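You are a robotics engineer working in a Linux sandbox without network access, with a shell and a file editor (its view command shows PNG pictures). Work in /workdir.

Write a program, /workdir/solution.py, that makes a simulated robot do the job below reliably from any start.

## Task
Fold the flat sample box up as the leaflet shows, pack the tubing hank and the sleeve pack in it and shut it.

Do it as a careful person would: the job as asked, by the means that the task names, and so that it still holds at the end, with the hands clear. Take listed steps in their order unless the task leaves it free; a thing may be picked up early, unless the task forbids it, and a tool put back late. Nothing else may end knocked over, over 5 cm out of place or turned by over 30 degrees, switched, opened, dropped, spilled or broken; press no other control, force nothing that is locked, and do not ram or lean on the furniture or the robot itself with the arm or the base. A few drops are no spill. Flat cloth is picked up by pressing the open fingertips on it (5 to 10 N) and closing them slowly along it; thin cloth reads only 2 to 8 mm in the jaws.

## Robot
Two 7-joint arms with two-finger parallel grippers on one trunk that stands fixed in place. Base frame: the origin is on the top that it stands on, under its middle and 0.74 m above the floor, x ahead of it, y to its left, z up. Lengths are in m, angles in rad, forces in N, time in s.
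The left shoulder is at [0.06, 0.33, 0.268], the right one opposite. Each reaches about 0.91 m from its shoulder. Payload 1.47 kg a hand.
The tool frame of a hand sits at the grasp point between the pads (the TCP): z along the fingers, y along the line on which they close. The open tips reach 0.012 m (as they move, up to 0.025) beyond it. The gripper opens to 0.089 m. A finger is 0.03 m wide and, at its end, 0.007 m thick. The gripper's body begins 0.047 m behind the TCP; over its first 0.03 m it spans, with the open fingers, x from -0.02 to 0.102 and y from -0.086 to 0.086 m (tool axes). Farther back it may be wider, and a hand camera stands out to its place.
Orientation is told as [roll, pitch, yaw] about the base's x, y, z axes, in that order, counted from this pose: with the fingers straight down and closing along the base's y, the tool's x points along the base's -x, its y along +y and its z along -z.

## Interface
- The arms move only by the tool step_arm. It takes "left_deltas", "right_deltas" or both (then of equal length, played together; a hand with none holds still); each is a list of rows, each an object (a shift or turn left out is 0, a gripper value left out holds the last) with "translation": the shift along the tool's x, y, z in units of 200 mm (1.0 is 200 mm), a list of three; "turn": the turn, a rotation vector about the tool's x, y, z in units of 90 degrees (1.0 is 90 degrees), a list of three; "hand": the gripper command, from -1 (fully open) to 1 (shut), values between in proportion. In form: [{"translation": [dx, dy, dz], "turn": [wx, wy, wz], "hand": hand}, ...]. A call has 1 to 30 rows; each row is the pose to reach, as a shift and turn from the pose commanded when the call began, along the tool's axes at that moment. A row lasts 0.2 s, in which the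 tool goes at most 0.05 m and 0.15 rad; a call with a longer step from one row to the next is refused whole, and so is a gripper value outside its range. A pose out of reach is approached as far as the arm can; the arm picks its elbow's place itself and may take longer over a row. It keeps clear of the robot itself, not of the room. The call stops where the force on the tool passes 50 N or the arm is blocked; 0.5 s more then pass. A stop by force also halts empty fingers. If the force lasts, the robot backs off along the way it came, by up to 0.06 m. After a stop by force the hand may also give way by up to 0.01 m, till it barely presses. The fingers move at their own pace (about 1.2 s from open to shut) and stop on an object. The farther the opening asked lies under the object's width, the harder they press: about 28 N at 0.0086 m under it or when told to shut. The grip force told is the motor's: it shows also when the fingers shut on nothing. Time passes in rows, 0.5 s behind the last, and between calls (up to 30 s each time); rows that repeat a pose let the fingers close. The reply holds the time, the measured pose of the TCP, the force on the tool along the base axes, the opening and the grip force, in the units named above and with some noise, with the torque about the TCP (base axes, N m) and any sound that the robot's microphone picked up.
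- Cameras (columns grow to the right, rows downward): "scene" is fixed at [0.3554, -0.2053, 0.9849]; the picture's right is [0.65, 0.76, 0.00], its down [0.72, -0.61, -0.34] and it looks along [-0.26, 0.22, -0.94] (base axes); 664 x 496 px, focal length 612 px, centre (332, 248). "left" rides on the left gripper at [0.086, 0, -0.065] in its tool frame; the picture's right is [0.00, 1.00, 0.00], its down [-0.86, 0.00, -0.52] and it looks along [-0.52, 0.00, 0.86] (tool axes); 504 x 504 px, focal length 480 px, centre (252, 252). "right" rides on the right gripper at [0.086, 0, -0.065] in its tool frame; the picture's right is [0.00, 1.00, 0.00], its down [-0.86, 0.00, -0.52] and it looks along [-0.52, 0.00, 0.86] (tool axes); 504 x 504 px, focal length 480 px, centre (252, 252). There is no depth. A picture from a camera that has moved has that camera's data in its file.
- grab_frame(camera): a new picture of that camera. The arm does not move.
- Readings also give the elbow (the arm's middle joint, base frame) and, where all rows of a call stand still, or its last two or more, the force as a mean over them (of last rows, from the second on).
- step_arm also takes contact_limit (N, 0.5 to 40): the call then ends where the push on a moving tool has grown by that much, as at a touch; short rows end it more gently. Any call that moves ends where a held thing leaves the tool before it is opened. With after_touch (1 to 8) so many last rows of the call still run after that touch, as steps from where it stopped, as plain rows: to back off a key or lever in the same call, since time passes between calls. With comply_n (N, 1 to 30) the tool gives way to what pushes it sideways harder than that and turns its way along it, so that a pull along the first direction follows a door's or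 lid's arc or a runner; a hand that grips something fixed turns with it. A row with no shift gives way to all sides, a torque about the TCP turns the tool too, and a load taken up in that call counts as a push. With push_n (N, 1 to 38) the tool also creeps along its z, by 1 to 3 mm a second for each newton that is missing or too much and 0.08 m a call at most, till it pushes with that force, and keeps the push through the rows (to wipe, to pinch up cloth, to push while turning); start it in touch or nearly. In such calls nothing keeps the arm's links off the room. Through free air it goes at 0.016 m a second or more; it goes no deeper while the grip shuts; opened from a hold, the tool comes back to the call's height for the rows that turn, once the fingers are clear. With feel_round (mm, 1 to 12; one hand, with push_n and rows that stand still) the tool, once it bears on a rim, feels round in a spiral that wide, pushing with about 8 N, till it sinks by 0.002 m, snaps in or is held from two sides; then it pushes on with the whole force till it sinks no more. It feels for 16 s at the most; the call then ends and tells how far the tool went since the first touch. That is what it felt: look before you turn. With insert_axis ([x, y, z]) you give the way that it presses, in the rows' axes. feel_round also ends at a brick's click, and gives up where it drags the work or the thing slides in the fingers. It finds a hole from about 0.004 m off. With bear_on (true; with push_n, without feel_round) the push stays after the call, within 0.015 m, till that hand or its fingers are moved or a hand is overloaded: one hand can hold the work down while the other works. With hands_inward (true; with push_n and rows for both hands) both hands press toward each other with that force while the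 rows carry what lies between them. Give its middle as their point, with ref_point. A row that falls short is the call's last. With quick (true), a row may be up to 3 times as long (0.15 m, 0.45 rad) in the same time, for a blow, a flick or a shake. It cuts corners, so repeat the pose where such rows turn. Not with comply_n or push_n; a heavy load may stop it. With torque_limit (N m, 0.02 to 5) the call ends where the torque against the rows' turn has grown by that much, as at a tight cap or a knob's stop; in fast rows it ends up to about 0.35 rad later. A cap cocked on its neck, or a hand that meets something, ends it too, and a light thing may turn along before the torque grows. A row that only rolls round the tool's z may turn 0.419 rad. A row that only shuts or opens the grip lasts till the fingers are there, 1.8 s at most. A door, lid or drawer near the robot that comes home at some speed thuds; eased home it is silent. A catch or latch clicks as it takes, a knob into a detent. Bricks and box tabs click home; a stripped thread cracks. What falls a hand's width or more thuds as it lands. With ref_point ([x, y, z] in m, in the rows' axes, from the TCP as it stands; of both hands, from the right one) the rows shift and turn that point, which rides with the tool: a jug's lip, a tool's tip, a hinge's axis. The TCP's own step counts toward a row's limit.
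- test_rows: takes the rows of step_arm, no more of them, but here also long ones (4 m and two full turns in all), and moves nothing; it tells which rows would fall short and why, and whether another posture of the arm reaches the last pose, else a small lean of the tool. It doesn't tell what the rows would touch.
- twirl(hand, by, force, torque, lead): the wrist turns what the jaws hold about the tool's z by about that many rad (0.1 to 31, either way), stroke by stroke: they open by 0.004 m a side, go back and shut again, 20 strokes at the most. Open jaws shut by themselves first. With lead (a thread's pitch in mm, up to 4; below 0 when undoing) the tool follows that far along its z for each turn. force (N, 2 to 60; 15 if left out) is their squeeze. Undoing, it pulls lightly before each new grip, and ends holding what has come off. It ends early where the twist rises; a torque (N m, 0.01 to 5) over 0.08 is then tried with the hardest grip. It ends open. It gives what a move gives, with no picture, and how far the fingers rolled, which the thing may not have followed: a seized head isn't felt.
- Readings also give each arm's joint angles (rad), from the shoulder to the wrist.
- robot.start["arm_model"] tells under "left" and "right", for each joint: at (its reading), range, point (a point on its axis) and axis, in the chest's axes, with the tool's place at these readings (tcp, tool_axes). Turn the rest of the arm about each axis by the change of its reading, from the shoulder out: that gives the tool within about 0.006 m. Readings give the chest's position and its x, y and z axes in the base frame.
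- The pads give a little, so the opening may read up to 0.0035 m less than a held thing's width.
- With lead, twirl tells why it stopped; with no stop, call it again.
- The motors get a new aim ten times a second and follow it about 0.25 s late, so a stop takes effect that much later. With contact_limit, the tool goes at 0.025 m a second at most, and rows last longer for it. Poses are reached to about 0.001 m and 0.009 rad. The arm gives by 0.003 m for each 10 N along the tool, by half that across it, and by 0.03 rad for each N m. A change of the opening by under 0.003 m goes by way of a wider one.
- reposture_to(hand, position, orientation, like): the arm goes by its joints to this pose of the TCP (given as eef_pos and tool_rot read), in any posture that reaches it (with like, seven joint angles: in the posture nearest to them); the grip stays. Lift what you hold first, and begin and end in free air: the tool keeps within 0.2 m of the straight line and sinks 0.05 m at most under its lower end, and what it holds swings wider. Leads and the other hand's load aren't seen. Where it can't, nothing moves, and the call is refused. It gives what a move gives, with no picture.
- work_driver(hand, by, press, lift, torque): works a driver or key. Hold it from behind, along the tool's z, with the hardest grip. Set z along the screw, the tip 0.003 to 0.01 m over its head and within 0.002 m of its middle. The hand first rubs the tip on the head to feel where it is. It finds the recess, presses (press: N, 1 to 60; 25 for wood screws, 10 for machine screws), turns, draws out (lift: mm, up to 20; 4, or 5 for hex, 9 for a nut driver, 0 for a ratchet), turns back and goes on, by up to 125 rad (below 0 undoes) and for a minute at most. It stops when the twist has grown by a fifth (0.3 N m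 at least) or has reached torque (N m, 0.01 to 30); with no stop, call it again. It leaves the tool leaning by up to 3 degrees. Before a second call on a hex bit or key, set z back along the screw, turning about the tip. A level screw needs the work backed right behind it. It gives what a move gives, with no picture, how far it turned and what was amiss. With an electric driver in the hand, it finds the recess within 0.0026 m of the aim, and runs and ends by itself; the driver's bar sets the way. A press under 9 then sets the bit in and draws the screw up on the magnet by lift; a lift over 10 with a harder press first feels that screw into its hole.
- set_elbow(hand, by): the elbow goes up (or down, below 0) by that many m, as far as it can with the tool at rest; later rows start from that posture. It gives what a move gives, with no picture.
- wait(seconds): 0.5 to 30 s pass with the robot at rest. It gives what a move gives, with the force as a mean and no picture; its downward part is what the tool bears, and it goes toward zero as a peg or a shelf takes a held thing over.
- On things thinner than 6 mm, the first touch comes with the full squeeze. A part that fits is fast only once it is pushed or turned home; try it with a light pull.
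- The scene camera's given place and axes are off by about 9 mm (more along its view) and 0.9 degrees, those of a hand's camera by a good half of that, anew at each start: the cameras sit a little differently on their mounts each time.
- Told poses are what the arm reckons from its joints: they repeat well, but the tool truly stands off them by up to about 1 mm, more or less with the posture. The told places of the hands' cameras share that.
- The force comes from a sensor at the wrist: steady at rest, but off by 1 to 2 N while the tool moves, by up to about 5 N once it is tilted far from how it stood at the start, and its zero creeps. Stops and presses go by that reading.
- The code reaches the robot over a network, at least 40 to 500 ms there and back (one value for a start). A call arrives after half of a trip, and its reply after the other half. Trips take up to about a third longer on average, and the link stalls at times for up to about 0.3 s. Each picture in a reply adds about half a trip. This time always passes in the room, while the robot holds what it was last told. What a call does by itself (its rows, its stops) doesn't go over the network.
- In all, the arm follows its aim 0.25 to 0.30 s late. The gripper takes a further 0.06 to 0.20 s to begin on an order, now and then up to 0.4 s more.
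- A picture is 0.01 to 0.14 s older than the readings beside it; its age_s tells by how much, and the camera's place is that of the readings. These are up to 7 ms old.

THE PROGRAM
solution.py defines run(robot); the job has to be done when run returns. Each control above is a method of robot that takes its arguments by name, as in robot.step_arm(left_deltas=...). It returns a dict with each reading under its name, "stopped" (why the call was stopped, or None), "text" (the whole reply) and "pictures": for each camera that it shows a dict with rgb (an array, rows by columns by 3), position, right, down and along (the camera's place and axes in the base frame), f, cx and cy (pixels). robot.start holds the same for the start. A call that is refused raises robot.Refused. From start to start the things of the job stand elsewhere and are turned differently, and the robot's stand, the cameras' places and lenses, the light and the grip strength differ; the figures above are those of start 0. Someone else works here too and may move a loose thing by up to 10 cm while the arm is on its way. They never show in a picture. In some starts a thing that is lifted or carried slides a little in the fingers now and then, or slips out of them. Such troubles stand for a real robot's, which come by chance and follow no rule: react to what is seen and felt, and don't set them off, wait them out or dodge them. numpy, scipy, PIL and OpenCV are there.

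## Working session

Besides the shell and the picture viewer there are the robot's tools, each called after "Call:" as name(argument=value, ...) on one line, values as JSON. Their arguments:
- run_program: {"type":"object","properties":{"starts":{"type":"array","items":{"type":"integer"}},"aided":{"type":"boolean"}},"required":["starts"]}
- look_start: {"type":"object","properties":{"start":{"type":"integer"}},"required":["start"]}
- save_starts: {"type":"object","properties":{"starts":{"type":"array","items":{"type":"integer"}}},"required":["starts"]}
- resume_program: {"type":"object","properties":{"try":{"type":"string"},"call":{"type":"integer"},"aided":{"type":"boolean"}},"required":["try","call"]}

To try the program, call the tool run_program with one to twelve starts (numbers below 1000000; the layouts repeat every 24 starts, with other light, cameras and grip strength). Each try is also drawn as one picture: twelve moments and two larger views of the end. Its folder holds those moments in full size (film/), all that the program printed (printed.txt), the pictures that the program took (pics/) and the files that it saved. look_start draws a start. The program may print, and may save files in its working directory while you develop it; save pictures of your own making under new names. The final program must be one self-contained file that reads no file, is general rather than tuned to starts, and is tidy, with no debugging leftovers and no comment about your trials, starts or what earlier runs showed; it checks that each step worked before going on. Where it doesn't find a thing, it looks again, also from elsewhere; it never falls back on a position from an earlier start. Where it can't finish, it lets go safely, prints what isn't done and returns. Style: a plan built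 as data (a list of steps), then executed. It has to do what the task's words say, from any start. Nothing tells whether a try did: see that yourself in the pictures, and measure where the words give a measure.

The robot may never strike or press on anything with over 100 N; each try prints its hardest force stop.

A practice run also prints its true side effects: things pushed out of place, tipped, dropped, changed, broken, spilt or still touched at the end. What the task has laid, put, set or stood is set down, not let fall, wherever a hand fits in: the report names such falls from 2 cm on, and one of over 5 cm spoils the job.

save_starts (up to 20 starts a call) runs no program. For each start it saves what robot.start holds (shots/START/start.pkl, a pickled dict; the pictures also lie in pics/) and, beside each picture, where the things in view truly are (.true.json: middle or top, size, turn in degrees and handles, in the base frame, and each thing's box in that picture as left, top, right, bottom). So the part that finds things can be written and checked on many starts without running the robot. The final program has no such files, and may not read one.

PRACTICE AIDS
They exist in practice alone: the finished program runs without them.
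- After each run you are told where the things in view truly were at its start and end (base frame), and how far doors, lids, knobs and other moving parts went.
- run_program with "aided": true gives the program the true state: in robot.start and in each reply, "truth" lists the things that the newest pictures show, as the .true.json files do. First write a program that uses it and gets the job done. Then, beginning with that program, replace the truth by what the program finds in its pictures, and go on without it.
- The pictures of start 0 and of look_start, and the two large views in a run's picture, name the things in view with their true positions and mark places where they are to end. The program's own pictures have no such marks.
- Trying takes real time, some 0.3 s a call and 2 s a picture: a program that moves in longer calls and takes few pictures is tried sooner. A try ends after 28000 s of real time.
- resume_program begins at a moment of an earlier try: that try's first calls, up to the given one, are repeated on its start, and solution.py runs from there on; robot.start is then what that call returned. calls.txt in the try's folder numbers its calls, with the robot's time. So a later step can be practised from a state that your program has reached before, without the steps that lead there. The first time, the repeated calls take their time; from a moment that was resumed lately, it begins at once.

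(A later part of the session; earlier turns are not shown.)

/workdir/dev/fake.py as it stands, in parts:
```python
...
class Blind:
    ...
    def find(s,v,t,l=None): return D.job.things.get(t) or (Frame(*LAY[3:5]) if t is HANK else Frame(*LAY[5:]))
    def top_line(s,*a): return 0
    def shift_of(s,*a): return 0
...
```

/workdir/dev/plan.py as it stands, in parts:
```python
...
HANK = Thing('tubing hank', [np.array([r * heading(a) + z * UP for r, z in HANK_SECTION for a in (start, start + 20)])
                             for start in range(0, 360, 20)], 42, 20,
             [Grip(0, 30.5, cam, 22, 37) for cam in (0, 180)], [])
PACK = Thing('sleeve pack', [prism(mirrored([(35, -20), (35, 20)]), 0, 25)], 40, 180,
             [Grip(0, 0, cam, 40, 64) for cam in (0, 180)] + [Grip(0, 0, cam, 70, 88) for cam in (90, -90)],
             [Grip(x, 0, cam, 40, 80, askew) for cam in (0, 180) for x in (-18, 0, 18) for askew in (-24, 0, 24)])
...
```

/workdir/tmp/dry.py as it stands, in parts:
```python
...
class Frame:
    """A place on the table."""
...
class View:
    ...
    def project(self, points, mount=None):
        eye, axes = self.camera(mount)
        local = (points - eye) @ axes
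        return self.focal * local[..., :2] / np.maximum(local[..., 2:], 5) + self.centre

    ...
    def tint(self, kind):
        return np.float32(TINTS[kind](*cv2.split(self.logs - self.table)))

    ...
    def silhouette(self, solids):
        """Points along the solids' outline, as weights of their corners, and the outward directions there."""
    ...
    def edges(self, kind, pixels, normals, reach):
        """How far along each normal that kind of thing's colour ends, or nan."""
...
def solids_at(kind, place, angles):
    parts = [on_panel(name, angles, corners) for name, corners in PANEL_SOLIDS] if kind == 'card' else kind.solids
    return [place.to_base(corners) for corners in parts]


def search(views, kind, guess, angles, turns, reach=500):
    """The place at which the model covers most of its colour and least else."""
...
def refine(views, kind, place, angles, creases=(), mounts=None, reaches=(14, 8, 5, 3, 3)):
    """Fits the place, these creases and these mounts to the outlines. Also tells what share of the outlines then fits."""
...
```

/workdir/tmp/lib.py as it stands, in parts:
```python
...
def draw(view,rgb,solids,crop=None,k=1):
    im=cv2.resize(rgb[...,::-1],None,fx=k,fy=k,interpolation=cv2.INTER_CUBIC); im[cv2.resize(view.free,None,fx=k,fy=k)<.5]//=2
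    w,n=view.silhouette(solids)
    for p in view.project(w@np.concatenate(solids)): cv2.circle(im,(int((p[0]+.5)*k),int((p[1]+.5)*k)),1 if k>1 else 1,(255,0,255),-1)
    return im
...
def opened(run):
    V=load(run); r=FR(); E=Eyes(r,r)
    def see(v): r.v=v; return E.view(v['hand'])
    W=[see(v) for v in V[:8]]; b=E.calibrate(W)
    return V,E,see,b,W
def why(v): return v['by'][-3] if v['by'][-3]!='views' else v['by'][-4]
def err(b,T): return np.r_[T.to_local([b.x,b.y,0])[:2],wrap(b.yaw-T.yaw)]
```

```bash
cd /workdir && for s in 5 3 17; do echo == $s; grep -E 'FIND|NOTE|^ACT (pa|pu)|CONFIRM' runs/077_start$s/log.txt | grep -v calib | cut -c1-200; done; echo; tail -32 runs/077_start20/log.txt | cut -c1-260
```

```text
== 5
   FIND tubing hank [ 195.9 -301.5    1.2] (196, -301, 9, -92.0, 0) 
   FIND sleeve pack [106.  160.8  64.5] (106, 161, 13, 65.0, 0) 
ACT put_aside sleeve pack
   FIND sleeve pack [106.2 161.   64.3] (106, 161, 13, 65.0, 0) 
NOTE carry left Grip(x=0, y=0, cam=90, width=70, opening=88, askew=0) 20 244 270 17
   FIND sleeve pack [106.  160.5  64.4] (106, 161, 13, 65.0, 0) 
NOTE put_aside the fingers did not get the sleeve pack
   FIND sleeve pack [162.2 158.2  63.8] (162, 158, 13, 64.0, 0) 
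ACT put_aside sleeve pack
   FIND sleeve pack [162.2 158.5  63.3] (162, 158, 13, 64.0, 0) 
NOTE carry left Grip(x=0, y=0, cam=90, width=70, opening=88, askew=0) 10 243 270 17
   FIND sleeve pack [162.  157.9  63.9] (162, 158, 13, 64.0, 0) 
NOTE hold 358 [0. 0. 1.] 69.9
NOTE hold 358 [0. 0. 1.] 69.9
   FIND sleeve pack [266.1 308.5 117.1] (254, 304, 13, 90.0, 0) 
ACT pack tubing hank   
   FIND tubing hank [ 196.2 -301.2    0.7] (196, -301, 9, -92.0, 0) 
NOTE carry right Grip(x=0, y=30.5, cam=0, width=22, opening=37, askew=0) 20 1 -90 63
   FIND tubing hank None (196, -301, 9, -92.0, 0) [(np.float32(0.32), np.float64(0.0))]
NOTE pack the tubing hank is no longer where it was seen
ACT pack tubing hank   
   FIND tubing hank [ 196.2 -301.3   -0.2] (196, -301, 9, -92.0, 0) 
NOTE carry right Grip(x=0, y=30.5, cam=180, width=22, opening=37, askew=0) 20 200 -90 63
   FIND tubing hank None (196, -301, 9, -92.0, 0) [(np.float32(0.27), np.float64(0.0))]
NOTE pack the tubing hank is no longer where it was seen
ACT pack tubing hank   
   FIND tubing hank [ 196.2 -301.4    1.4] (196, -301, 9, -92.0, 0) 
NOTE carry right Grip(x=0, y=30.5, cam=0, width=22, opening=37, askew=0) 28 1 -50 63
   FIND tubing hank None (196, -301, 9, -92.0, 0) [(np.float32(0.08), np.float64(0.0))]
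NOTE pack the tubing hank is no longer where it was seen
ACT pack tubing hank   
   FIND tubing hank [ 196.3 -301.3    0.2] (196, -301, 9, -92.0, 0) 
NOTE carry right Grip(x=0, y=30.5, cam=180, width=22, opening=37, askew=0) 28 160 -130 63
   FIND tubing hank None (196, -301, 9, -92.0, 0) [(np.float32(0.1), np.float64(0.0))]
NOTE pack the tubing hank is no longer where it was seen
NOTE STOPPED pack the tubing hank four attempts did not do it
== 3
   FIND tubing hank [ 203.5 -279.3   -1.7] (203, -279, 9, -18.0, 0) 
   FIND sleeve pack [ 32.6 186.3  42.6] (32, 187, 13, 43.0, 0) 
ACT put_aside sleeve pack
   FIND sleeve pack [ 33.3 186.3  42.4] (32, 187, 13, 43.0, 0) 
NOTE carry left Grip(x=0, y=0, cam=90, width=70, opening=88, askew=0) 28 222 270 17
   FIND sleeve pack [ 32.9 186.3  43. ] (32, 187, 13, 43.0, 0) 
NOTE hold 357 [0. 1. 1.] 70.0
NOTE hold 357 [0. 0. 2.] 70.0
ACT pack tubing hank   
   FIND tubing hank [ 203.6 -279.6    3.7] (203, -279, 9, -18.0, 0) 
NOTE carry right Grip(x=0, y=30.5, cam=0, width=22, opening=37, askew=0) 20 4 -90 64
   FIND tubing hank None (203, -279, 9, -18.0, 0) [(np.float32(0.38), np.float64(0.0))]
NOTE pack the tubing hank is no longer where it was seen
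ACT pack tubing hank   
   FIND tubing hank [ 203.2 -279.4    2.8] (203, -279, 9, -18.0, 0) 
NOTE carry right Grip(x=0, y=30.5, cam=180, width=22, opening=37, askew=0) 20 183 -90 64
   FIND tubing hank None (203, -279, 9, -18.0, 0) [(np.float32(0.39), np.float64(0.0))]
NOTE pack the tubing hank is no longer where it was seen
ACT pack tubing hank   
   FIND tubing hank [ 203.6 -279.6    4.4] (203, -279, 9, -18.0, 0) 
NOTE carry right Grip(x=0, y=30.5, cam=0, width=22, opening=37, askew=0) 28 4 -50 64
   FIND tubing hank None (203, -279, 9, -18.0, 0) [(np.float32(0.16), np.float64(0.0))]
NOTE pack the tubing hank is no longer where it was seen
ACT pack tubing hank   
   FIND tubing hank [ 203.5 -279.5    3.1] (203, -279, 9, -18.0, 0) 
NOTE carry right Grip(x=0, y=30.5, cam=180, width=22, opening=37, askew=0) -15 343 -90 64
   FIND tubing hank [ 204.3 -278.8   -2. ] (203, -279, 9, -18.0, 0) 
NOTE hold 323 [0. 0. 1.] 22.0
NOTE hold 323 [0. 1. 3.] 22.0
   FIND tubing hank [183.  -56.8   1.1] (183, -58, 12, -89.0, 0) 
ACT pack sleeve pack   
   FIND sleeve pack [249.7 304.4  98.7] (254, 305, 13, 90.0, 0) 
NOTE carry left Grip(x=0, y=0, cam=90, width=70, opening=88, askew=0) 10 279 90 151
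   FIND sleeve pack [253.7 305.7  90.4] (254, 305, 13, 90.0, 0) 
NOTE pack the fingers did not get the sleeve pack
ACT pack sleeve pack   
   FIND sleeve pack [253.6 304.7  90.9] (254, 305, 13, 91.0, 0) 
NOTE carry left Grip(x=0, y=0, cam=90, width=70, opening=88, askew=0) 10 271 90 151
   FIND sleeve pack [253.8 305.3  90.7] (254, 305, 13, 91.0, 0) 
NOTE hold 362 [0. 1. 1.] 70.0
NOTE hold 362 [0. 0. 1.] 70.0
   FIND sleeve pack [254.3 -53.3  90.2] (256, -56, 16, -90.0, 0) 
   CONFIRM True 0.51 0.9 -0.3
NOTE STOPPED shut the lid a move fell short: out of reach
== 17
   FIND tubing hank [228.2 330.5  -1.4] (228, 330, 9, -44.0, 0) 
   FIND sleeve pack [  39.2 -150.8  166. ] (39, -151, 13, 166.0, 0) 
ACT put_aside sleeve pack
   FIND sleeve pack [  39.6 -150.9  165.8] (39, -151, 13, 166.0, 0) 
NOTE carry right Grip(x=0, y=0, cam=0, width=40, opening=64, askew=0) -15 346 270 17
   FIND sleeve pack [  39.3 -149.   166.5] (39, -151, 13, 166.0, 0) 
NOTE hold 219 [0. 0. 1.] 40.0
NOTE hold 219 [0. 0. 1.] 40.0
ACT pack tubing hank   
   FIND tubing hank [228.3 330.3  -1.8] (228, 330, 9, -44.0, 0) 
NOTE carry left Grip(x=0, y=30.5, cam=0, width=22, opening=37, askew=0) -15 238 -90 150
   FIND tubing hank [228.2 330.7   0.2] (228, 330, 9, -44.0, 0) 
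NOTE hold 294 [0. 1. 1.] 20.7
NOTE hold 294 [0. 0. 1.] 20.7
   FIND tubing hank [184.  -53.1  -1.6] (184, -55, 12, -15.0, 0) 
ACT pack sleeve pack   
   FIND sleeve pack [ 247.3 -303.8   89.5] (255, -304, 13, 90.0, 0) 
NOTE carry right Grip(x=0, y=0, cam=90, width=70, opening=88, askew=0) 10 270 90 64
   FIND sleeve pack [ 249.1 -303.1   90.5] (255, -304, 13, 90.0, 0) 
NOTE pack the fingers did not get the sleeve pack
   FIND sleeve pack [ 190.3 -329.3   86.5] (191, -327, 13, 88.0, 0) 
ACT pack sleeve pack   
   FIND sleeve pack [ 192.4 -326.7   88. ] (191, -327, 13, 88.0, 0) 
NOTE carry right Grip(x=0, y=0, cam=90, width=70, opening=88, askew=0) 28 268 -90 64
   FIND sleeve pack None (191, -327, 13, 88.0, 0) [(np.float32(0.15), np.float64(0.0))]
NOTE pack the sleeve pack is no longer where it was seen
ACT pack sleeve pack   
   FIND sleeve pack [ 192.2 -326.3   87.7] (191, -327, 13, 88.0, 0) 
NOTE carry right Grip(x=0, y=0, cam=-90, width=70, opening=88, askew=0) 28 88 90 64
   FIND sleeve pack None (191, -327, 13, 88.0, 0) [(np.float32(0.16), np.float64(0.0))]
NOTE pack the sleeve pack is no longer where it was seen
ACT pack sleeve pack   
   FIND sleeve pack [ 192.3 -326.9   87.9] (191, -327, 13, 88.0, 0) 
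NOTE carry right Grip(x=0, y=0, cam=90, width=70, opening=88, askew=0) 34 268 -90 64
   FIND sleeve pack None (191, -327, 13, 88.0, 0) [(np.float32(-0.02), np.float64(0.0))]
NOTE pack the sleeve pack is no longer where it was seen
NOTE STOPPED pack the sleeve pack four attempts did not do it

#403 800s | l [46.4 365. 155.5] e[-0.2 -0.5 -0.3] F[0.1 0.4 -0.3] g70.0
NOTE hold 362 [0. 1. 1.] 70.0
#405 806s | l [42.8 1.5 158. ] e[-1.2 -0.5 -0.8] F[-0. 0.7 -0.1] g70.0
NOTE hold 362 [1. 1. 2.] 70.0
#407 808s | l [43. 1.8 61.5] e[-1. -0.2 -1.2] F[-0.1 0.5 -0.3] g70.0
#408 811s | l [42.6 1.9 8. ] e[-1.4 -0.1 -0.2] F[0.6 0.3 1.2] g70.0
#409 812s | l [42.4 1.8 6.8] e[-1.6 -0.2 -1.4] F[-0. 0.5 0.7] g79.2
#410 814s | l [41.5 1.7 203.4] e[-0.9 -0.1 -0.7] F[0.1 0.4 -0.1] g79.2
#411 820s | l [66.1 186.4 265.9] e[0. 0. 0.] F[-0. 0.2 0.1] g79.2
#412 822s | r [65.3 -66.6 266.3] e[0. 0. 0.] F[-0.1 -0.2 0.3] g88.7
#413 823s | l [66.1 186.3 265.9] e[-0. -0.1 0. ] F[-0.1 0.3 0.1] g88.7
   FIND sleeve pack [246.9 -55.6  90.5] (250, -58, 16, 90.0, 0) 
#417 SEE BW=36 FLAP=66 FW=89 IW=96 LBE=89 LFE=90 LS=88 LW=93 LID=3 RBE=89 RFE=90 RS=89 RW=92 WT=83 box=[0.2 0.9] -0.2 t0
   EST bw=36 flap=32 fw=89 iw=95 lbe=93 lfe=92 ls=89 lw=94 rbe=91 rfe=90 rs=92 rw=94 wt=90 err [0.5 0.3] -0.2 share 0.96
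ACT shut_lid 
#418 829s | l [66.4 185.7 265.9] e[-0. -0.1 0. ] F[0. 0.5 0.1] g76.0 | r [65.5 -67.5 266.1] e[-0. -0.2 -0.2] F[-0. -0.3 0.2] g0.0
#419 831s | r [93. -29.6 204.7] e[0. 0. 0.] F[-0.2 -0.2 -0.2] g0.0
#420 837s | l [10.3 174.5 204.4] e[0. 0. 0.] F[0.1 0.3 0.3] g76.0
   CONFIRM True 0.5 2.5 -0.0
#422 838s | r [92. -30.8 81.4] e[-0.7 -0.8 0.1] F[-0.1 -0.5 -0.5] g0.0
#423 841s | r [92. -30.7 40.6] e[-0.7 -0.7 0.3] F[-0.3 -0. -0.3] g0.0
#424 842s | r [92.7 -30.3 34.8] e[0. -0.3 1.5] F[-0.1 -0.5 3.8] g0.0
#425 845s | r [92.5 -30.2 34.4] e[4.5 2.6 8.3] F[2.2 0.3 17.6] g0.0
#426 846s | r [92.4 -30.4 34.3] e[6.1 3.6 11.6] F[1.9 1.7 24. ] g0.0
#427 853s | l [9.7 -2.8 124.2] e[-0.3 0. 1. ] F[1.1 1.7 0.9] g76.3
#428 854s | l [9.6 -20.8 116.5] e[-0.4 0.1 1.4] F[0.7 1.7 1.6] g76.3
#429 861s | l [9.9 -24.1 53.4] e[-0.1 -0.3 3.3] F[-0.5 -0.5 4.7] g77.2
#430 866s | l [9.6 -21.6 41.4] e[-0.4 14.5 0.7] F[-0.1 -0.4 1.6] g76.8 stopped in row 26 (left hand): the held thing left the tool; the commanded pose is now the measured one
#431 868s | r [91.8 -31. 34.2] e[5.5 2.9 11.5] F[2.1 -2. 27.3] g0.0
#432 873s | l [10.4 -69.2 34.2] e[0.4 0.2 -0.5] F[-0.1 0.3 2. ] g76.0
#433 874s | l [-1.6 -75.1 159.3] e[5.4 2.2 -45.7] F[-0.1 0.4 0.1] g76.0 | r [90.9 -30.7 54.8] e[-18.3 -8. -150.3] F[0.3 -0.2 -0. ] g0.0 left hand out of reach, approached as far as the arm can: row 6 (row 6: the arm would meet the other arm; short by 0.007 m a
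NOTE STOPPED shut the lid a move fell short: out of reach
```

```bash
cd /workdir && cat dev/plan.py && cat tmp/lib.py tmp/data.py dev/mont.py && ls runs/077_start5/pics | tail -12
```

```text
# ---------------------------------------------------------------- the things to pack

@dataclass(frozen=True)
class Grip:
    """How a thing is taken, in its own frame: where, with the camera's side toward which azimuth, and its width there."""
    x: float
    y: float
    cam: float
    width: float
    opening: float
    askew: float = 0   # by this much the closing jaws turn it

    def way(self, place, lean, z=0, **options):
        axes = attitude(self.cam + self.askew, lean, self.cam + self.askew)
        return place.way([self.x, self.y, z + 2 + finger_drop(axes)], axes, **options)


@dataclass(frozen=True, eq=False)
class Thing:
    name: str
    solids: list        # the corners of its convex parts
    radius: float
    alike: int          # it looks the same when turned by that much
    grips: list
    awkward_grips: list

    def points(self):
        corners = np.concatenate(self.solids)
        return spread(cv2.convexHull(np.float32(corners[:, :2]))[:, 0], corners[:, 2].max())

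    def turned(self, place):
        return [place.moved(yaw=a) for a in range(0, 360, self.alike)]


HANK_SECTION = ((20, 8.5), (23, 15), (31, 17), (39, 15), (42, 8.5), (39, 2), (23, 2))
HANK = Thing('tubing hank', [np.array([r * heading(a) + z * UP for r, z in HANK_SECTION for a in (start, start + 20)])
                             for start in range(0, 360, 20)], 42, 20,
             [Grip(0, 30.5, cam, 22, 37) for cam in (0, 180)], [])
PACK = Thing('sleeve pack', [prism(mirrored([(35, -20), (35, 20)]), 0, 25)], 40, 180,
             [Grip(0, 0, cam, 40, 64) for cam in (0, 180)] + [Grip(0, 0, cam, 70, 88) for cam in (90, -90)],
             [Grip(x, 0, cam, 40, 80, askew) for cam in (0, 180) for x in (-18, 0, 18) for askew in (-24, 0, 24)])
THINGS = (HANK, PACK)


# ---------------------------------------------------------------- choosing how to reach

TABLE_REACH = 303                    # nothing is pressed or set down farther ahead than this
SIDES_PLACE = Frame(248, 0, 90)      # where the box lies while its sides, its front and its lid are worked on
FRONT_PLACE = Frame(240, -5, 38)
LID_PLACE = Frame(208, -60, 0)
SPARE_PLACES = [Frame(x, s * y, 90) for x, y in ((255, 305), (275, 297), (170, 285)) for s in (1, -1)]
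BLANK_MIDDLE = 45                    # along the box's y
PRESS_POINTS = [(s * x, y, 3) for s in (1, -1) for x, y in (
    (101, -85), (101, -35), (101, 0), (101, 35), (101, 83), (45, -128), (55, -83), (55, 130), (55, 195), (91, 172), (40, 236))]


def finger_reach(axes, direction):
    """How far the shut fingers stand out from their middle in that direction."""
    x, y, _ = np.abs(direction @ axes)
    return max(15.5 * x + 6.5 * y, 8 * x + 12.5 * y)


def finger_drop(axes):
    """How far the lowest corner of the shut fingertips lies under their middle."""
    return 15.5 * abs(axes[2, 0]) + 6.5 * abs(axes[2, 1])


def blank_between(start, goal, share):
    """A place of the box as it turns about the blank's middle on the way to the goal."""
    return start.moved(y=BLANK_MIDDLE).toward(goal.moved(y=BLANK_MIDDLE), share).moved(y=-BLANK_MIDDLE)


def plan_drag(start, goal):
    """The paths of two fingers that press on the flat blank and take it as far toward the goal as they can, and its place then."""
    def path(point, share, count):
        places = [blank_between(start, goal, t) for t in np.linspace(0, share, count)]
        attitudes = [turn('z', place.yaw - places[count // 2].yaw) @ attitude(0, 8) for place in places]
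        return [Way(place.to_base(point) - 15.5 * axes[:, 0], axes) for place, axes in zip(places, attitudes)]

    for share in (1, 0.8, 0.6, 0.45, 0.33, 0.25, 0.18, 0.12):
        paths = {point: path(point, share, 7) for point in PRESS_POINTS}
        room = {(hand, point): min(min(leeway(hand, way), TABLE_REACH - 12 - way.tip[0], 30) for way in paths[point])
                for hand in HANDS for point in PRESS_POINTS}
        pairs = [(min(room['left', a], room['right', b]) + math.dist(a, b) / 5, a, b)
                 for a, b in itertools.permutations(PRESS_POINTS, 2)
                 if min(room['left', a], room['right', b]) > 8 and math.dist(a, b) > 190
                 and all(one.tip[1] - other.tip[1] > 155 for one, other in zip(paths[a], paths[b]))]
        if pairs:
            points = dict(zip(HANDS, max(pairs)[1:]))
            length = max(6 * math.dist(paths[point][0].tip, paths[point][1].tip) for point in points.values())
            return {hand: path(point, share, int(length / 4) + 2) for hand, point in points.items()}, blank_between(start, goal, share)
    raise Failed('the hands cannot reach the blank')


def work_area(start, angles, goal):
    """The floor plan of what the box sweeps over on its way to the goal and as it is folded, as a polygon."""
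    flat, shares = box_points({}), np.linspace(0, 1, 12)
    points = [blank_between(start, goal, t).to_base(box_points(angles)) for t in shares]
    points += [SIDES_PLACE.toward(FRONT_PLACE, t).to_base(flat) for t in shares]
    points += [FRONT_PLACE.toward(LID_PLACE, t).to_base(flat[flat[:, 1] > -65]) for t in shares]
    points.append(LID_PLACE.to_base([(20, 292, 0), (60, 292, 0), (-150, 185, 0), (150, 185, 0)]))   # the fingers at the flaps
    return cv2.convexHull(np.concatenate(points)[:, :2].astype(np.float32))


def in_area(area, thing, place):
    return cv2.pointPolygonTest(area, (place.x, place.y), True) > -thing.radius - 8


def plan_carry(sources, goals, grips, obstacles, shunned):
    """The hand, grip, lean, source, goal and height of the carry that leaves the arm the most leeway, or None."""
    def free(way, gap):
        places, radii = hand_balls(way, gap)
        return (obstacles.query(places)[0] > radii - 2).all()

    def height(source, goal):
        line = np.linspace([source.x, source.y], [goal.x, goal.y], 12)
        passed = np.linalg.norm(obstacles.data[:, None, :2] - line, axis=2).min(1) < 95
        return obstacles.data[passed, 2].max(initial=-5) + 22

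    best, heights = (-math.inf, None), {goal: height(sources[0], goal) for goal in goals}
    for hand, lean, grip, source in itertools.product(HANDS, (0, 10, 20, 28, 34, -15, -30), grips, sources):
        start = grip.way(source, lean)
        cost = abs(lean) / 2 + abs(grip.askew) / 3 + abs(grip.x) / 3 + 20 * (SHOULDER[hand][1] * source.y < 0)
        if 30 - cost <= best[0] or (hand, grip, lean) in shunned:
            continue
        first = min(leeway(hand, start, grip.opening), leeway(hand, start.shifted(70 * UP), grip.opening), 30)
        if first <= 0 or first - cost <= best[0] or not free(start, grip.opening):
            continue
        for goal, clear in heights.items():
            end = replace(grip, askew=0).way(goal, lean)
            arc = round_shoulder(hand, start.shifted(clear * UP), end.shifted(clear * UP))
            least = min(first, *[leeway(hand, way, grip.width) for way in (*arc, end)])
            if least > 0 and least - cost > best[0] and free(end.shifted(3 * UP), grip.width + 9):
                best = (least - cost, (hand, grip, lean, source, goal, clear))
    return best[1]


def viewpoint(x, y, az, distance=420):
    """The pose from which a hand's camera looks down at that spot from azimuth az."""
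    axes = attitude(az, 2, az)
    eye = np.array([x, y, 0]) + distance * (sin(33) * heading(az) + cos(33) * UP)
    return Way(eye - axes @ [86, 0, -65 - TIP], axes)


def both_ways(x, y, az):
    return {'left': viewpoint(x, y, az), 'right': viewpoint(x, -y, -az)}


AT_BOX = both_ways(215, 0, 65)
ASIDE = both_ways(175, 250, 10)
FARTHER_OUT = both_ways(230, 330, -10)
ACROSS = [{hand: way} for az in (-45, 10) for hand, way in both_ways(215, 0, az).items()]
import sys,time; sys.path.insert(0,'/workdir/tmp'); from data import *
for f in ('core','model','plan','eyes'): exec(compile(open(f'/workdir/dev/{f}.py').read(),f,'exec'))
np.set_printoptions(precision=1,suppress=True,linewidth=200)
def balls(v):
    B=[hand_balls(Way(np.array(t),np.array(a)),g) for t,a,g in v['hands'].values()]; return np.concatenate([b[0] for b in B]),np.concatenate([b[1] for b in B])
def draw(view,rgb,solids,crop=None,k=1):
    im=cv2.resize(rgb[...,::-1],None,fx=k,fy=k,interpolation=cv2.INTER_CUBIC); im[cv2.resize(view.free,None,fx=k,fy=k)<.5]//=2
    w,n=view.silhouette(solids)
    for p in view.project(w@np.concatenate(solids)): cv2.circle(im,(int((p[0]+.5)*k),int((p[1]+.5)*k)),1 if k>1 else 1,(255,0,255),-1)
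    return im
def log(*a): pass
class FR:
    def grab_frame(s,camera): return {'pictures':{camera:pic(s.v)}}
    def measured(s,h): t,a,g=s.v['hands'][h]; return Way(np.array(t),np.array(a))
    def gap(s,h): return s.v['hands'][h][2]
SH={'right side': 'RS', 'left side': 'LS', 'right front ear': 'RFE', 'left front ear': 'LFE', 'right back ear': 'RBE', 'left back ear': 'LBE','front wall': 'FW', 'wall top': 'WT', 'inner wall': 'IW', 'back wall': 'BW', 'lid': 'LID', 'flap': 'FLAP', 'right wing': 'RW', 'left wing': 'LW'}
def opened(run):
    V=load(run); r=FR(); E=Eyes(r,r)
    def see(v): r.v=v; return E.view(v['hand'])
    W=[see(v) for v in V[:8]]; b=E.calibrate(W)
    return V,E,see,b,W
def why(v): return v['by'][-3] if v['by'][-3]!='views' else v['by'][-4]
def err(b,T): return np.r_[T.to_local([b.x,b.y,0])[:2],wrap(b.yaw-T.yaw)]
import json, glob, os, numpy as np, cv2
from PIL import Image
def load(run):
    d=glob.glob('/workdir/runs/'+run)[0]; out=[]
    F=sorted((f[:-4] for f in glob.glob(d+'/pics/*.png') if not os.path.basename(f).startswith('000')), key=lambda f:int(os.path.basename(f).split('_')[0]))
    for l,f in zip(open(d+'/views.txt'),F):
        v=eval(l.replace('np.float64','')); assert f.endswith(v['hand'])
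        v['file']=f; out.append(v)
    return out
def pic(v):
    p=json.load(open(v['file']+'.json')); p['rgb']=np.array(Image.open(v['file']+'.png').convert('RGB')); return p
import sys
from PIL import Image
out=sys.argv[1]; cols=int(sys.argv[2]); sc=float(sys.argv[3])
ims=[Image.open(f).convert('RGB') for f in sys.argv[4:]]
ims=[i.resize((int(i.width*sc),int(i.height*sc)),Image.LANCZOS) for i in ims]
w=max(i.width for i in ims);h=max(i.height for i in ims)
W=Image.new('RGB',(w*cols,h*((len(ims)+cols-1)//cols)))
for k,i in enumerate(ims): W.paste(i,((k%cols)*w,(k//cols)*h))
W.save(out)
471_left.json
471_left.png
472_right.json
472_right.png
475_right.json
475_right.png
478_right.json
478_right.png
482_left.json
482_left.png
483_right.json
483_right.png
```

```bash
cd /workdir && cat > tmp/w1.py <<'E'
from lib import *
ims=[]
for run,sel in (('077_start5',None),('077_start3',None),('077_start17',None)):
    V,E,see,b,W=opened(run)
    for v in V:
        if why(v)=='carry' and v['by'][-2]=='carry' or (v['by'][-2]=='carry'):
            if v['step']<12: continue
            w=see(v); th=HANK if v['step']==12 else PACK; t=v['things'][th.name]
            ims.append(cv2.putText(draw(w,pic(v)['rgb'],solids_at(th,Frame(t[0],t[1],t[3]),{})),f"{run[4:]} #{v['n']}",(10,25),0,.8,(255,255,255),2))
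print(len(ims))
ims=[cv2.resize(i,None,fx=.6,fy=.6,interpolation=cv2.INTER_AREA) for i in ims]; ims+=[ims[0]*0]*(-len(ims)%5)
cv2.imwrite('/workdir/tmp/a.png',np.vstack([np.hstack(ims[k:k+5]) for k in range(0,len(ims),5)]))
E
cd tmp && python3 w1.py
```

```text
15
```

View /workdir/tmp/a.png

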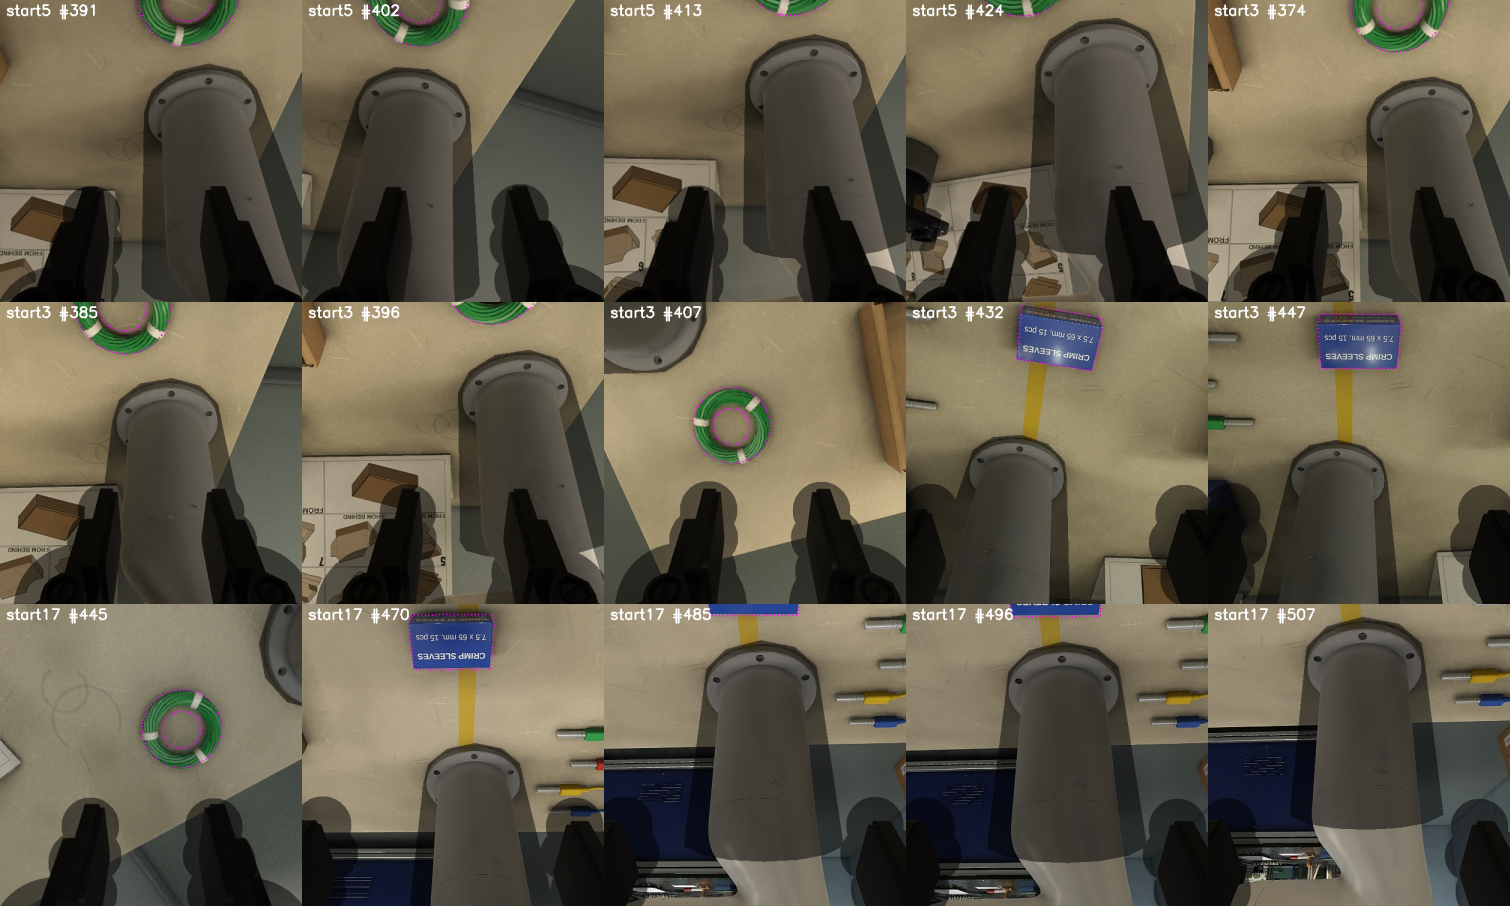

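```bash
cd /workdir && cat > tmp/w2.py <<'E'
from lib import *
ims=[]
for run,ns in (('077_start5',(58,59,60)),('077_start3',range(426,433)),('077_start17',range(464,471)),('077_start20',range(392,416))):
    V,E,see,b,W=opened(run)
    for v in V:
        if v['n'] in ns and v['by'][-2]!='top_line':
            w=see(v); th=PACK; t=v['things'][th.name]; T=Frame(t[0],t[1],t[3])
            c=w.project(np.array([t[0],t[1],12.])).astype(int)
            if not (0<c[0]<504 and 0<c[1]<504): continue
            r=E.find([w],th,T); print(run,v['n'],r and err(r,T))
            im=pic(v)['rgb'][...,::-1]; ti=cv2.cvtColor(np.uint8(np.clip(w.tint(th)*127+64,0,255)),cv2.COLOR_GRAY2BGR)
            cr=lambda i: cv2.resize(cv2.getRectSubPix(np.ascontiguousarray(i),(170,170),tuple(map(float,c))),None,fx=1.4,fy=1.4)
            ims.append(np.vstack([cr(im),cr(ti)]))
cv2.imwrite('/workdir/tmp/a.png',np.hstack(ims[:8]))
E
cd tmp && python3 w2.py; grep -n -B8 -A3 'did not get' ../runs/077_start17/log.txt | cut -c1-200
```

```text
077_start5 60 [ 0.2 -0.5  0.9]
077_start3 426 None
077_start3 429 [-0.6  4.3  8.8]
077_start3 432 [0.7 0.3 0.4]
077_start17 467 [ 0.3  7.8 -0.5]
077_start17 470 [ 0.9 -1.3  0.2]
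077_start20 392 None
077_start20 395 [   0.7   -0.7 -179.6]
077_start20 398 [  -0.7   -0.6 -179.7]
077_start20 414 [-5.6  2.3  0.3]
077_start20 415 [2.5 4.1 0.7]
465-   FIND sleeve pack [ 247.3 -303.8   89.5] (255, -304, 13, 90.0, 0) 
466-NOTE carry right Grip(x=0, y=0, cam=90, width=70, opening=88, askew=0) 10 270 90 64
467-#468 924s | r [100.6 -215.5 265.5] e[0.2 0.1 0. ] F[-0.2 0.3 -0. ] g88.8
468-#469 925s | r [35.1 -245.4 202.8] e[0. 0. 0.] F[-0. 0.2 0.3] g88.8
469-   FIND sleeve pack [ 249.1 -303.1   90.5] (255, -304, 13, 90.0, 0) 
470-#471 927s | r [37.5 -244.3 54.5] e[0.7 0.1 -0.2] F[0.1 -0.2 0.2] g88.8
471-#472 930s | r [37.9 -244.2 4.9] e[1.1 0.2 0.2] F[-0.1 0.2 0.1] g88.8
472-#473 931s | r [37.8 -244.2 4.8] e[1. 0.2 0.1] F[0. 0.1 0.1] g62.2
473:NOTE pack the fingers did not get the sleeve pack
474-#474 933s | r [38.5 -244. 202.3] e[0.7 0.2 -0.2] F[-0.2 -0. -0.3] g62.2
475-#475 936s | l [64. 184.9 266.1] e[0. 0. 0.] F[0.1 0.2 0.1] g88.8
476-#476 938s | r [62.9 -67.4 265.7] e[0. 0. 0.] F[-0.1 -0.3 0. ] g62.2
```

View /workdir/tmp/a.png

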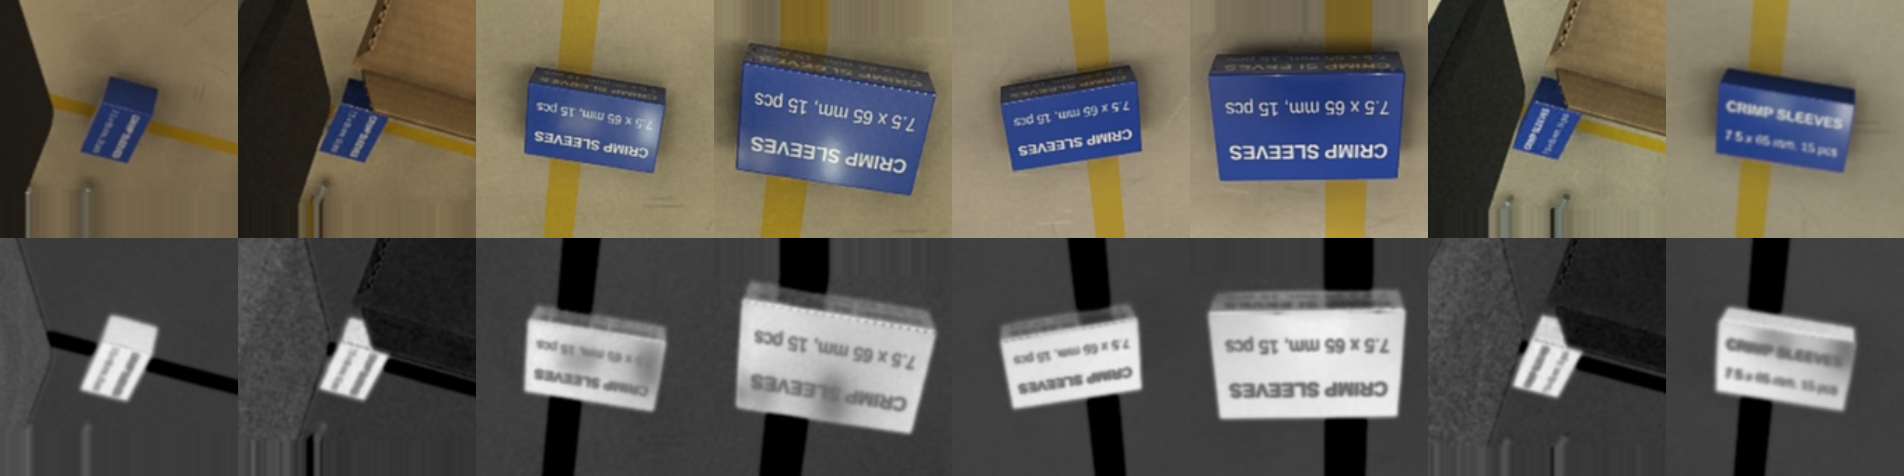

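```bash
cd /workdir && cat > tmp/w3.py <<'E'
from lib import *
V,E,see,b,W=opened('077_start3')
v=[v for v in V if v['n']==429][0]; w=see(v); t=v['things'][PACK.name]; T=Frame(t[0],t[1],t[3])
p=search([w],PACK,Frame(t[0],t[1],0),{},range(0,180,10),40); print(p)
for k in range(1,6):
    r=refine([w],PACK,p,{},reaches=(14,8,5,3,3)[:k]); print(err(r[0],T),r[2],refine.last[0][3])
for P in (p,T):
    S=solids_at(PACK,P,{}); ww,n=w.silhouette(S); pts=ww@np.concatenate(S); print(np.c_[pts[:,2],n,w.edges(PACK,w.project(pts),n,14)].T)
E
cd tmp && python3 w3.py
```

```text
Frame(x=np.float64(251.0), y=np.float64(305.0), yaw=100)
[-0.5  3.9  7.2] 0.34615384615384615 -0.8310987494328853
[-0.3  4.1  7.8] 0.40384615384615385 -0.43711868344961236
[-0.5  4.3  8.3] 0.4230769230769231 -0.2199055831862264
[-0.5  4.2  8.7] 0.4423076923076923 -0.11196663555177729
[-0.6  4.3  8.8] 0.4423076923076923 -0.08735527178433537
[[  6.2  18.8  25.   25.   25.   25.   25.   25.   25.   25.   25.   25.   25.   25.   25.   25.   25.   25.   25.   25.   25.   25.   25.   25.   25.   25.   18.8   6.2   0.    0.    0.    0.
    0.    0.    0.    0.    0.    0.    0.    0.    0.    0.    0.    0.    0.    0.    0.    0.    0.    0.    0.    0. ]
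 [  1.    1.   -0.   -0.   -0.   -0.   -0.   -0.   -0.   -0.   -0.   -0.   -0.   -0.   -0.   -0.   -0.   -1.   -1.   -1.   -1.   -1.   -1.   -1.   -1.   -1.   -0.9  -0.9   0.    0.    0.    0.
    0.    0.    0.    0.    0.    0.    0.    0.    0.    0.    0.    0.    1.    1.    1.    1.    1.    1.    1.    1. ]
 [  0.    0.    1.    1.    1.    1.    1.    1.    1.    1.    1.    1.    1.    1.    1.    1.    1.    0.1   0.1   0.1   0.1   0.1   0.1   0.1   0.1   0.1  -0.5  -0.5  -1.   -1.   -1.   -1.
   -1.   -1.   -1.   -1.   -1.   -1.   -1.   -1.   -1.   -1.   -1.   -1.   -0.   -0.   -0.   -0.   -0.   -0.   -0.   -0. ]
 [ -2.   -3.5   nan   2.    1.    0.   -1.   -2.   -3.   -3.5  -4.5  -5.   -6.   -7.   -8.   -9.  -10.    nan -11.    2.5   1.5   0.5   0.   -1.5  -2.5  -3.   -2.5   0.5   0.   -1.   -2.   -3.
   -4.   -5.   -5.5  -6.5  -7.5  -8.5  -9.5 -10.  -11.  -12.   -3.5 -14.    nan   3.    3.5   3.    2.    1.    0.   -1. ]]
[[  6.2  18.8  25.   25.   25.   25.   25.   25.   25.   25.   25.   25.   25.   25.   25.   25.   25.   25.   25.   25.   25.   25.   25.   25.   25.   25.   25.   25.   25.   25.   25.   25.
   25.   25.   25.   18.8   6.2   0.    0.    0.    0.    0.    0.    0.    0.    0.    0.    0.    0.    0.    0.    0.    0. ]
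 [  1.    1.    1.    1.    1.    1.    1.    1.    1.    1.   -0.2  -0.2  -0.2  -0.2  -0.2  -0.2  -0.2  -0.2  -0.2  -0.2  -0.2  -0.2  -0.2  -0.2  -0.2  -0.2  -1.   -1.   -1.   -1.   -1.   -1.
   -1.   -1.   -1.   -0.9  -0.9   0.2   0.2   0.2   0.2   0.2   0.2   0.2   0.2   0.2   0.2   0.2   0.2   0.2   0.2   0.2   0.2]
 [  0.    0.    0.2   0.2   0.2   0.2   0.2   0.2   0.2   0.2   1.    1.    1.    1.    1.    1.    1.    1.    1.    1.    1.    1.    1.    1.    1.    1.   -0.1  -0.1  -0.1  -0.1  -0.1  -0.1
   -0.1  -0.1  -0.1  -0.5  -0.5  -1.   -1.   -1.   -1.   -1.   -1.   -1.   -1.   -1.   -1.   -1.   -1.   -1.   -1.   -1.   -1. ]
 [ -1.   -0.5  -0.5  -0.5   0.    0.    0.    0.    0.   -0.5   0.    0.    0.   -0.5  -0.5  -0.5  -0.5  -0.5  -0.5   0.    0.    0.    0.    0.    0.    0.   -0.5   0.    0.    0.5   0.    0.
    0.5   0.    0.5  -1.   -1.   -2.  -11.5 -11.  -11.  -11.5 -11.  -11.  -11.  -11.  -11.  -11.  -11.  -11.  -11.  -11.   -1.5]]
```

```bash
cd /workdir && tail -11 runs/077_start3/log.txt | cut -c1-150; ls runs/077_start3/film runs/077_start3; python3 dev/mont.py tmp/a.png 2 1 $(ls runs/077_start3/film/* | tail -2) $(ls runs/077_start20/film/* | tail -2)
```

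```text
#472 1012s | r [92.3 -30.9 39.5] e[-0.4 -0.9 -0.8] F[-0.4 -0.2 -0.8] g0.0
#473 1014s | r [93.2 -30.5 35.1] e[0.5 -0.5 1.9] F[0.5 -0.6 4.4] g0.0
#474 1016s | r [93.1 -30.5 34.7] e[4.9 2.5 8.6] F[2.7 1. 19.8] g0.0
#475 1018s | r [93. -30.7 34.6] e[5.8 2.8 10.9] F[2.9 1.8 24.2] g0.0
#476 1025s | l [9.7 -11.5 119.3] e[-0.3 0.6 -0.4] F[0.4 0.4 1.2] g76.5
#477 1026s | l [9.6 -20.3 115.2] e[-0.4 0.6 0.1] F[-1.3 0.1 1.2] g76.5
#478 1033s | l [9.7 -23.9 52.1] e[-0.3 -0. 1.9] F[-2.7 -2.2 4.7] g77.2
#479 1040s | l [10.3 -35.5 41. ] e[0.3 0.6 0.3] F[-0.5 0.3 2.1] g76.0
#480 1043s | l [10.3 -68.7 34.9] e[0.3 0.7 0.2] F[-0.8 -0.9 2.5] g76.0
#481 1045s | l [-2. -73.6 158.3] e[4.9 2.9 -44.9] F[-0.3 -0.7 0.5] g76.0 | r [92.1 -32.6 54.2] e[-17.7 -9.1 -149. ] F[0.2 -0.3 -0.1] g0.0 left hand ou
NOTE STOPPED shut the lid a move fell short: out of reach
runs/077_start3:
calls.txt
film
film.png
log.txt
pics
printed.txt
solution.py
state.txt
views.txt

runs/077_start3/film:
00_0s.png
01_40s.png
02_76s.png
03_115s.png
04_165s.png
05_239s.png
06_338s.png
07_472s.png
08_655s.png
09_767s.png
10_897s.png
11_1046s.png
```

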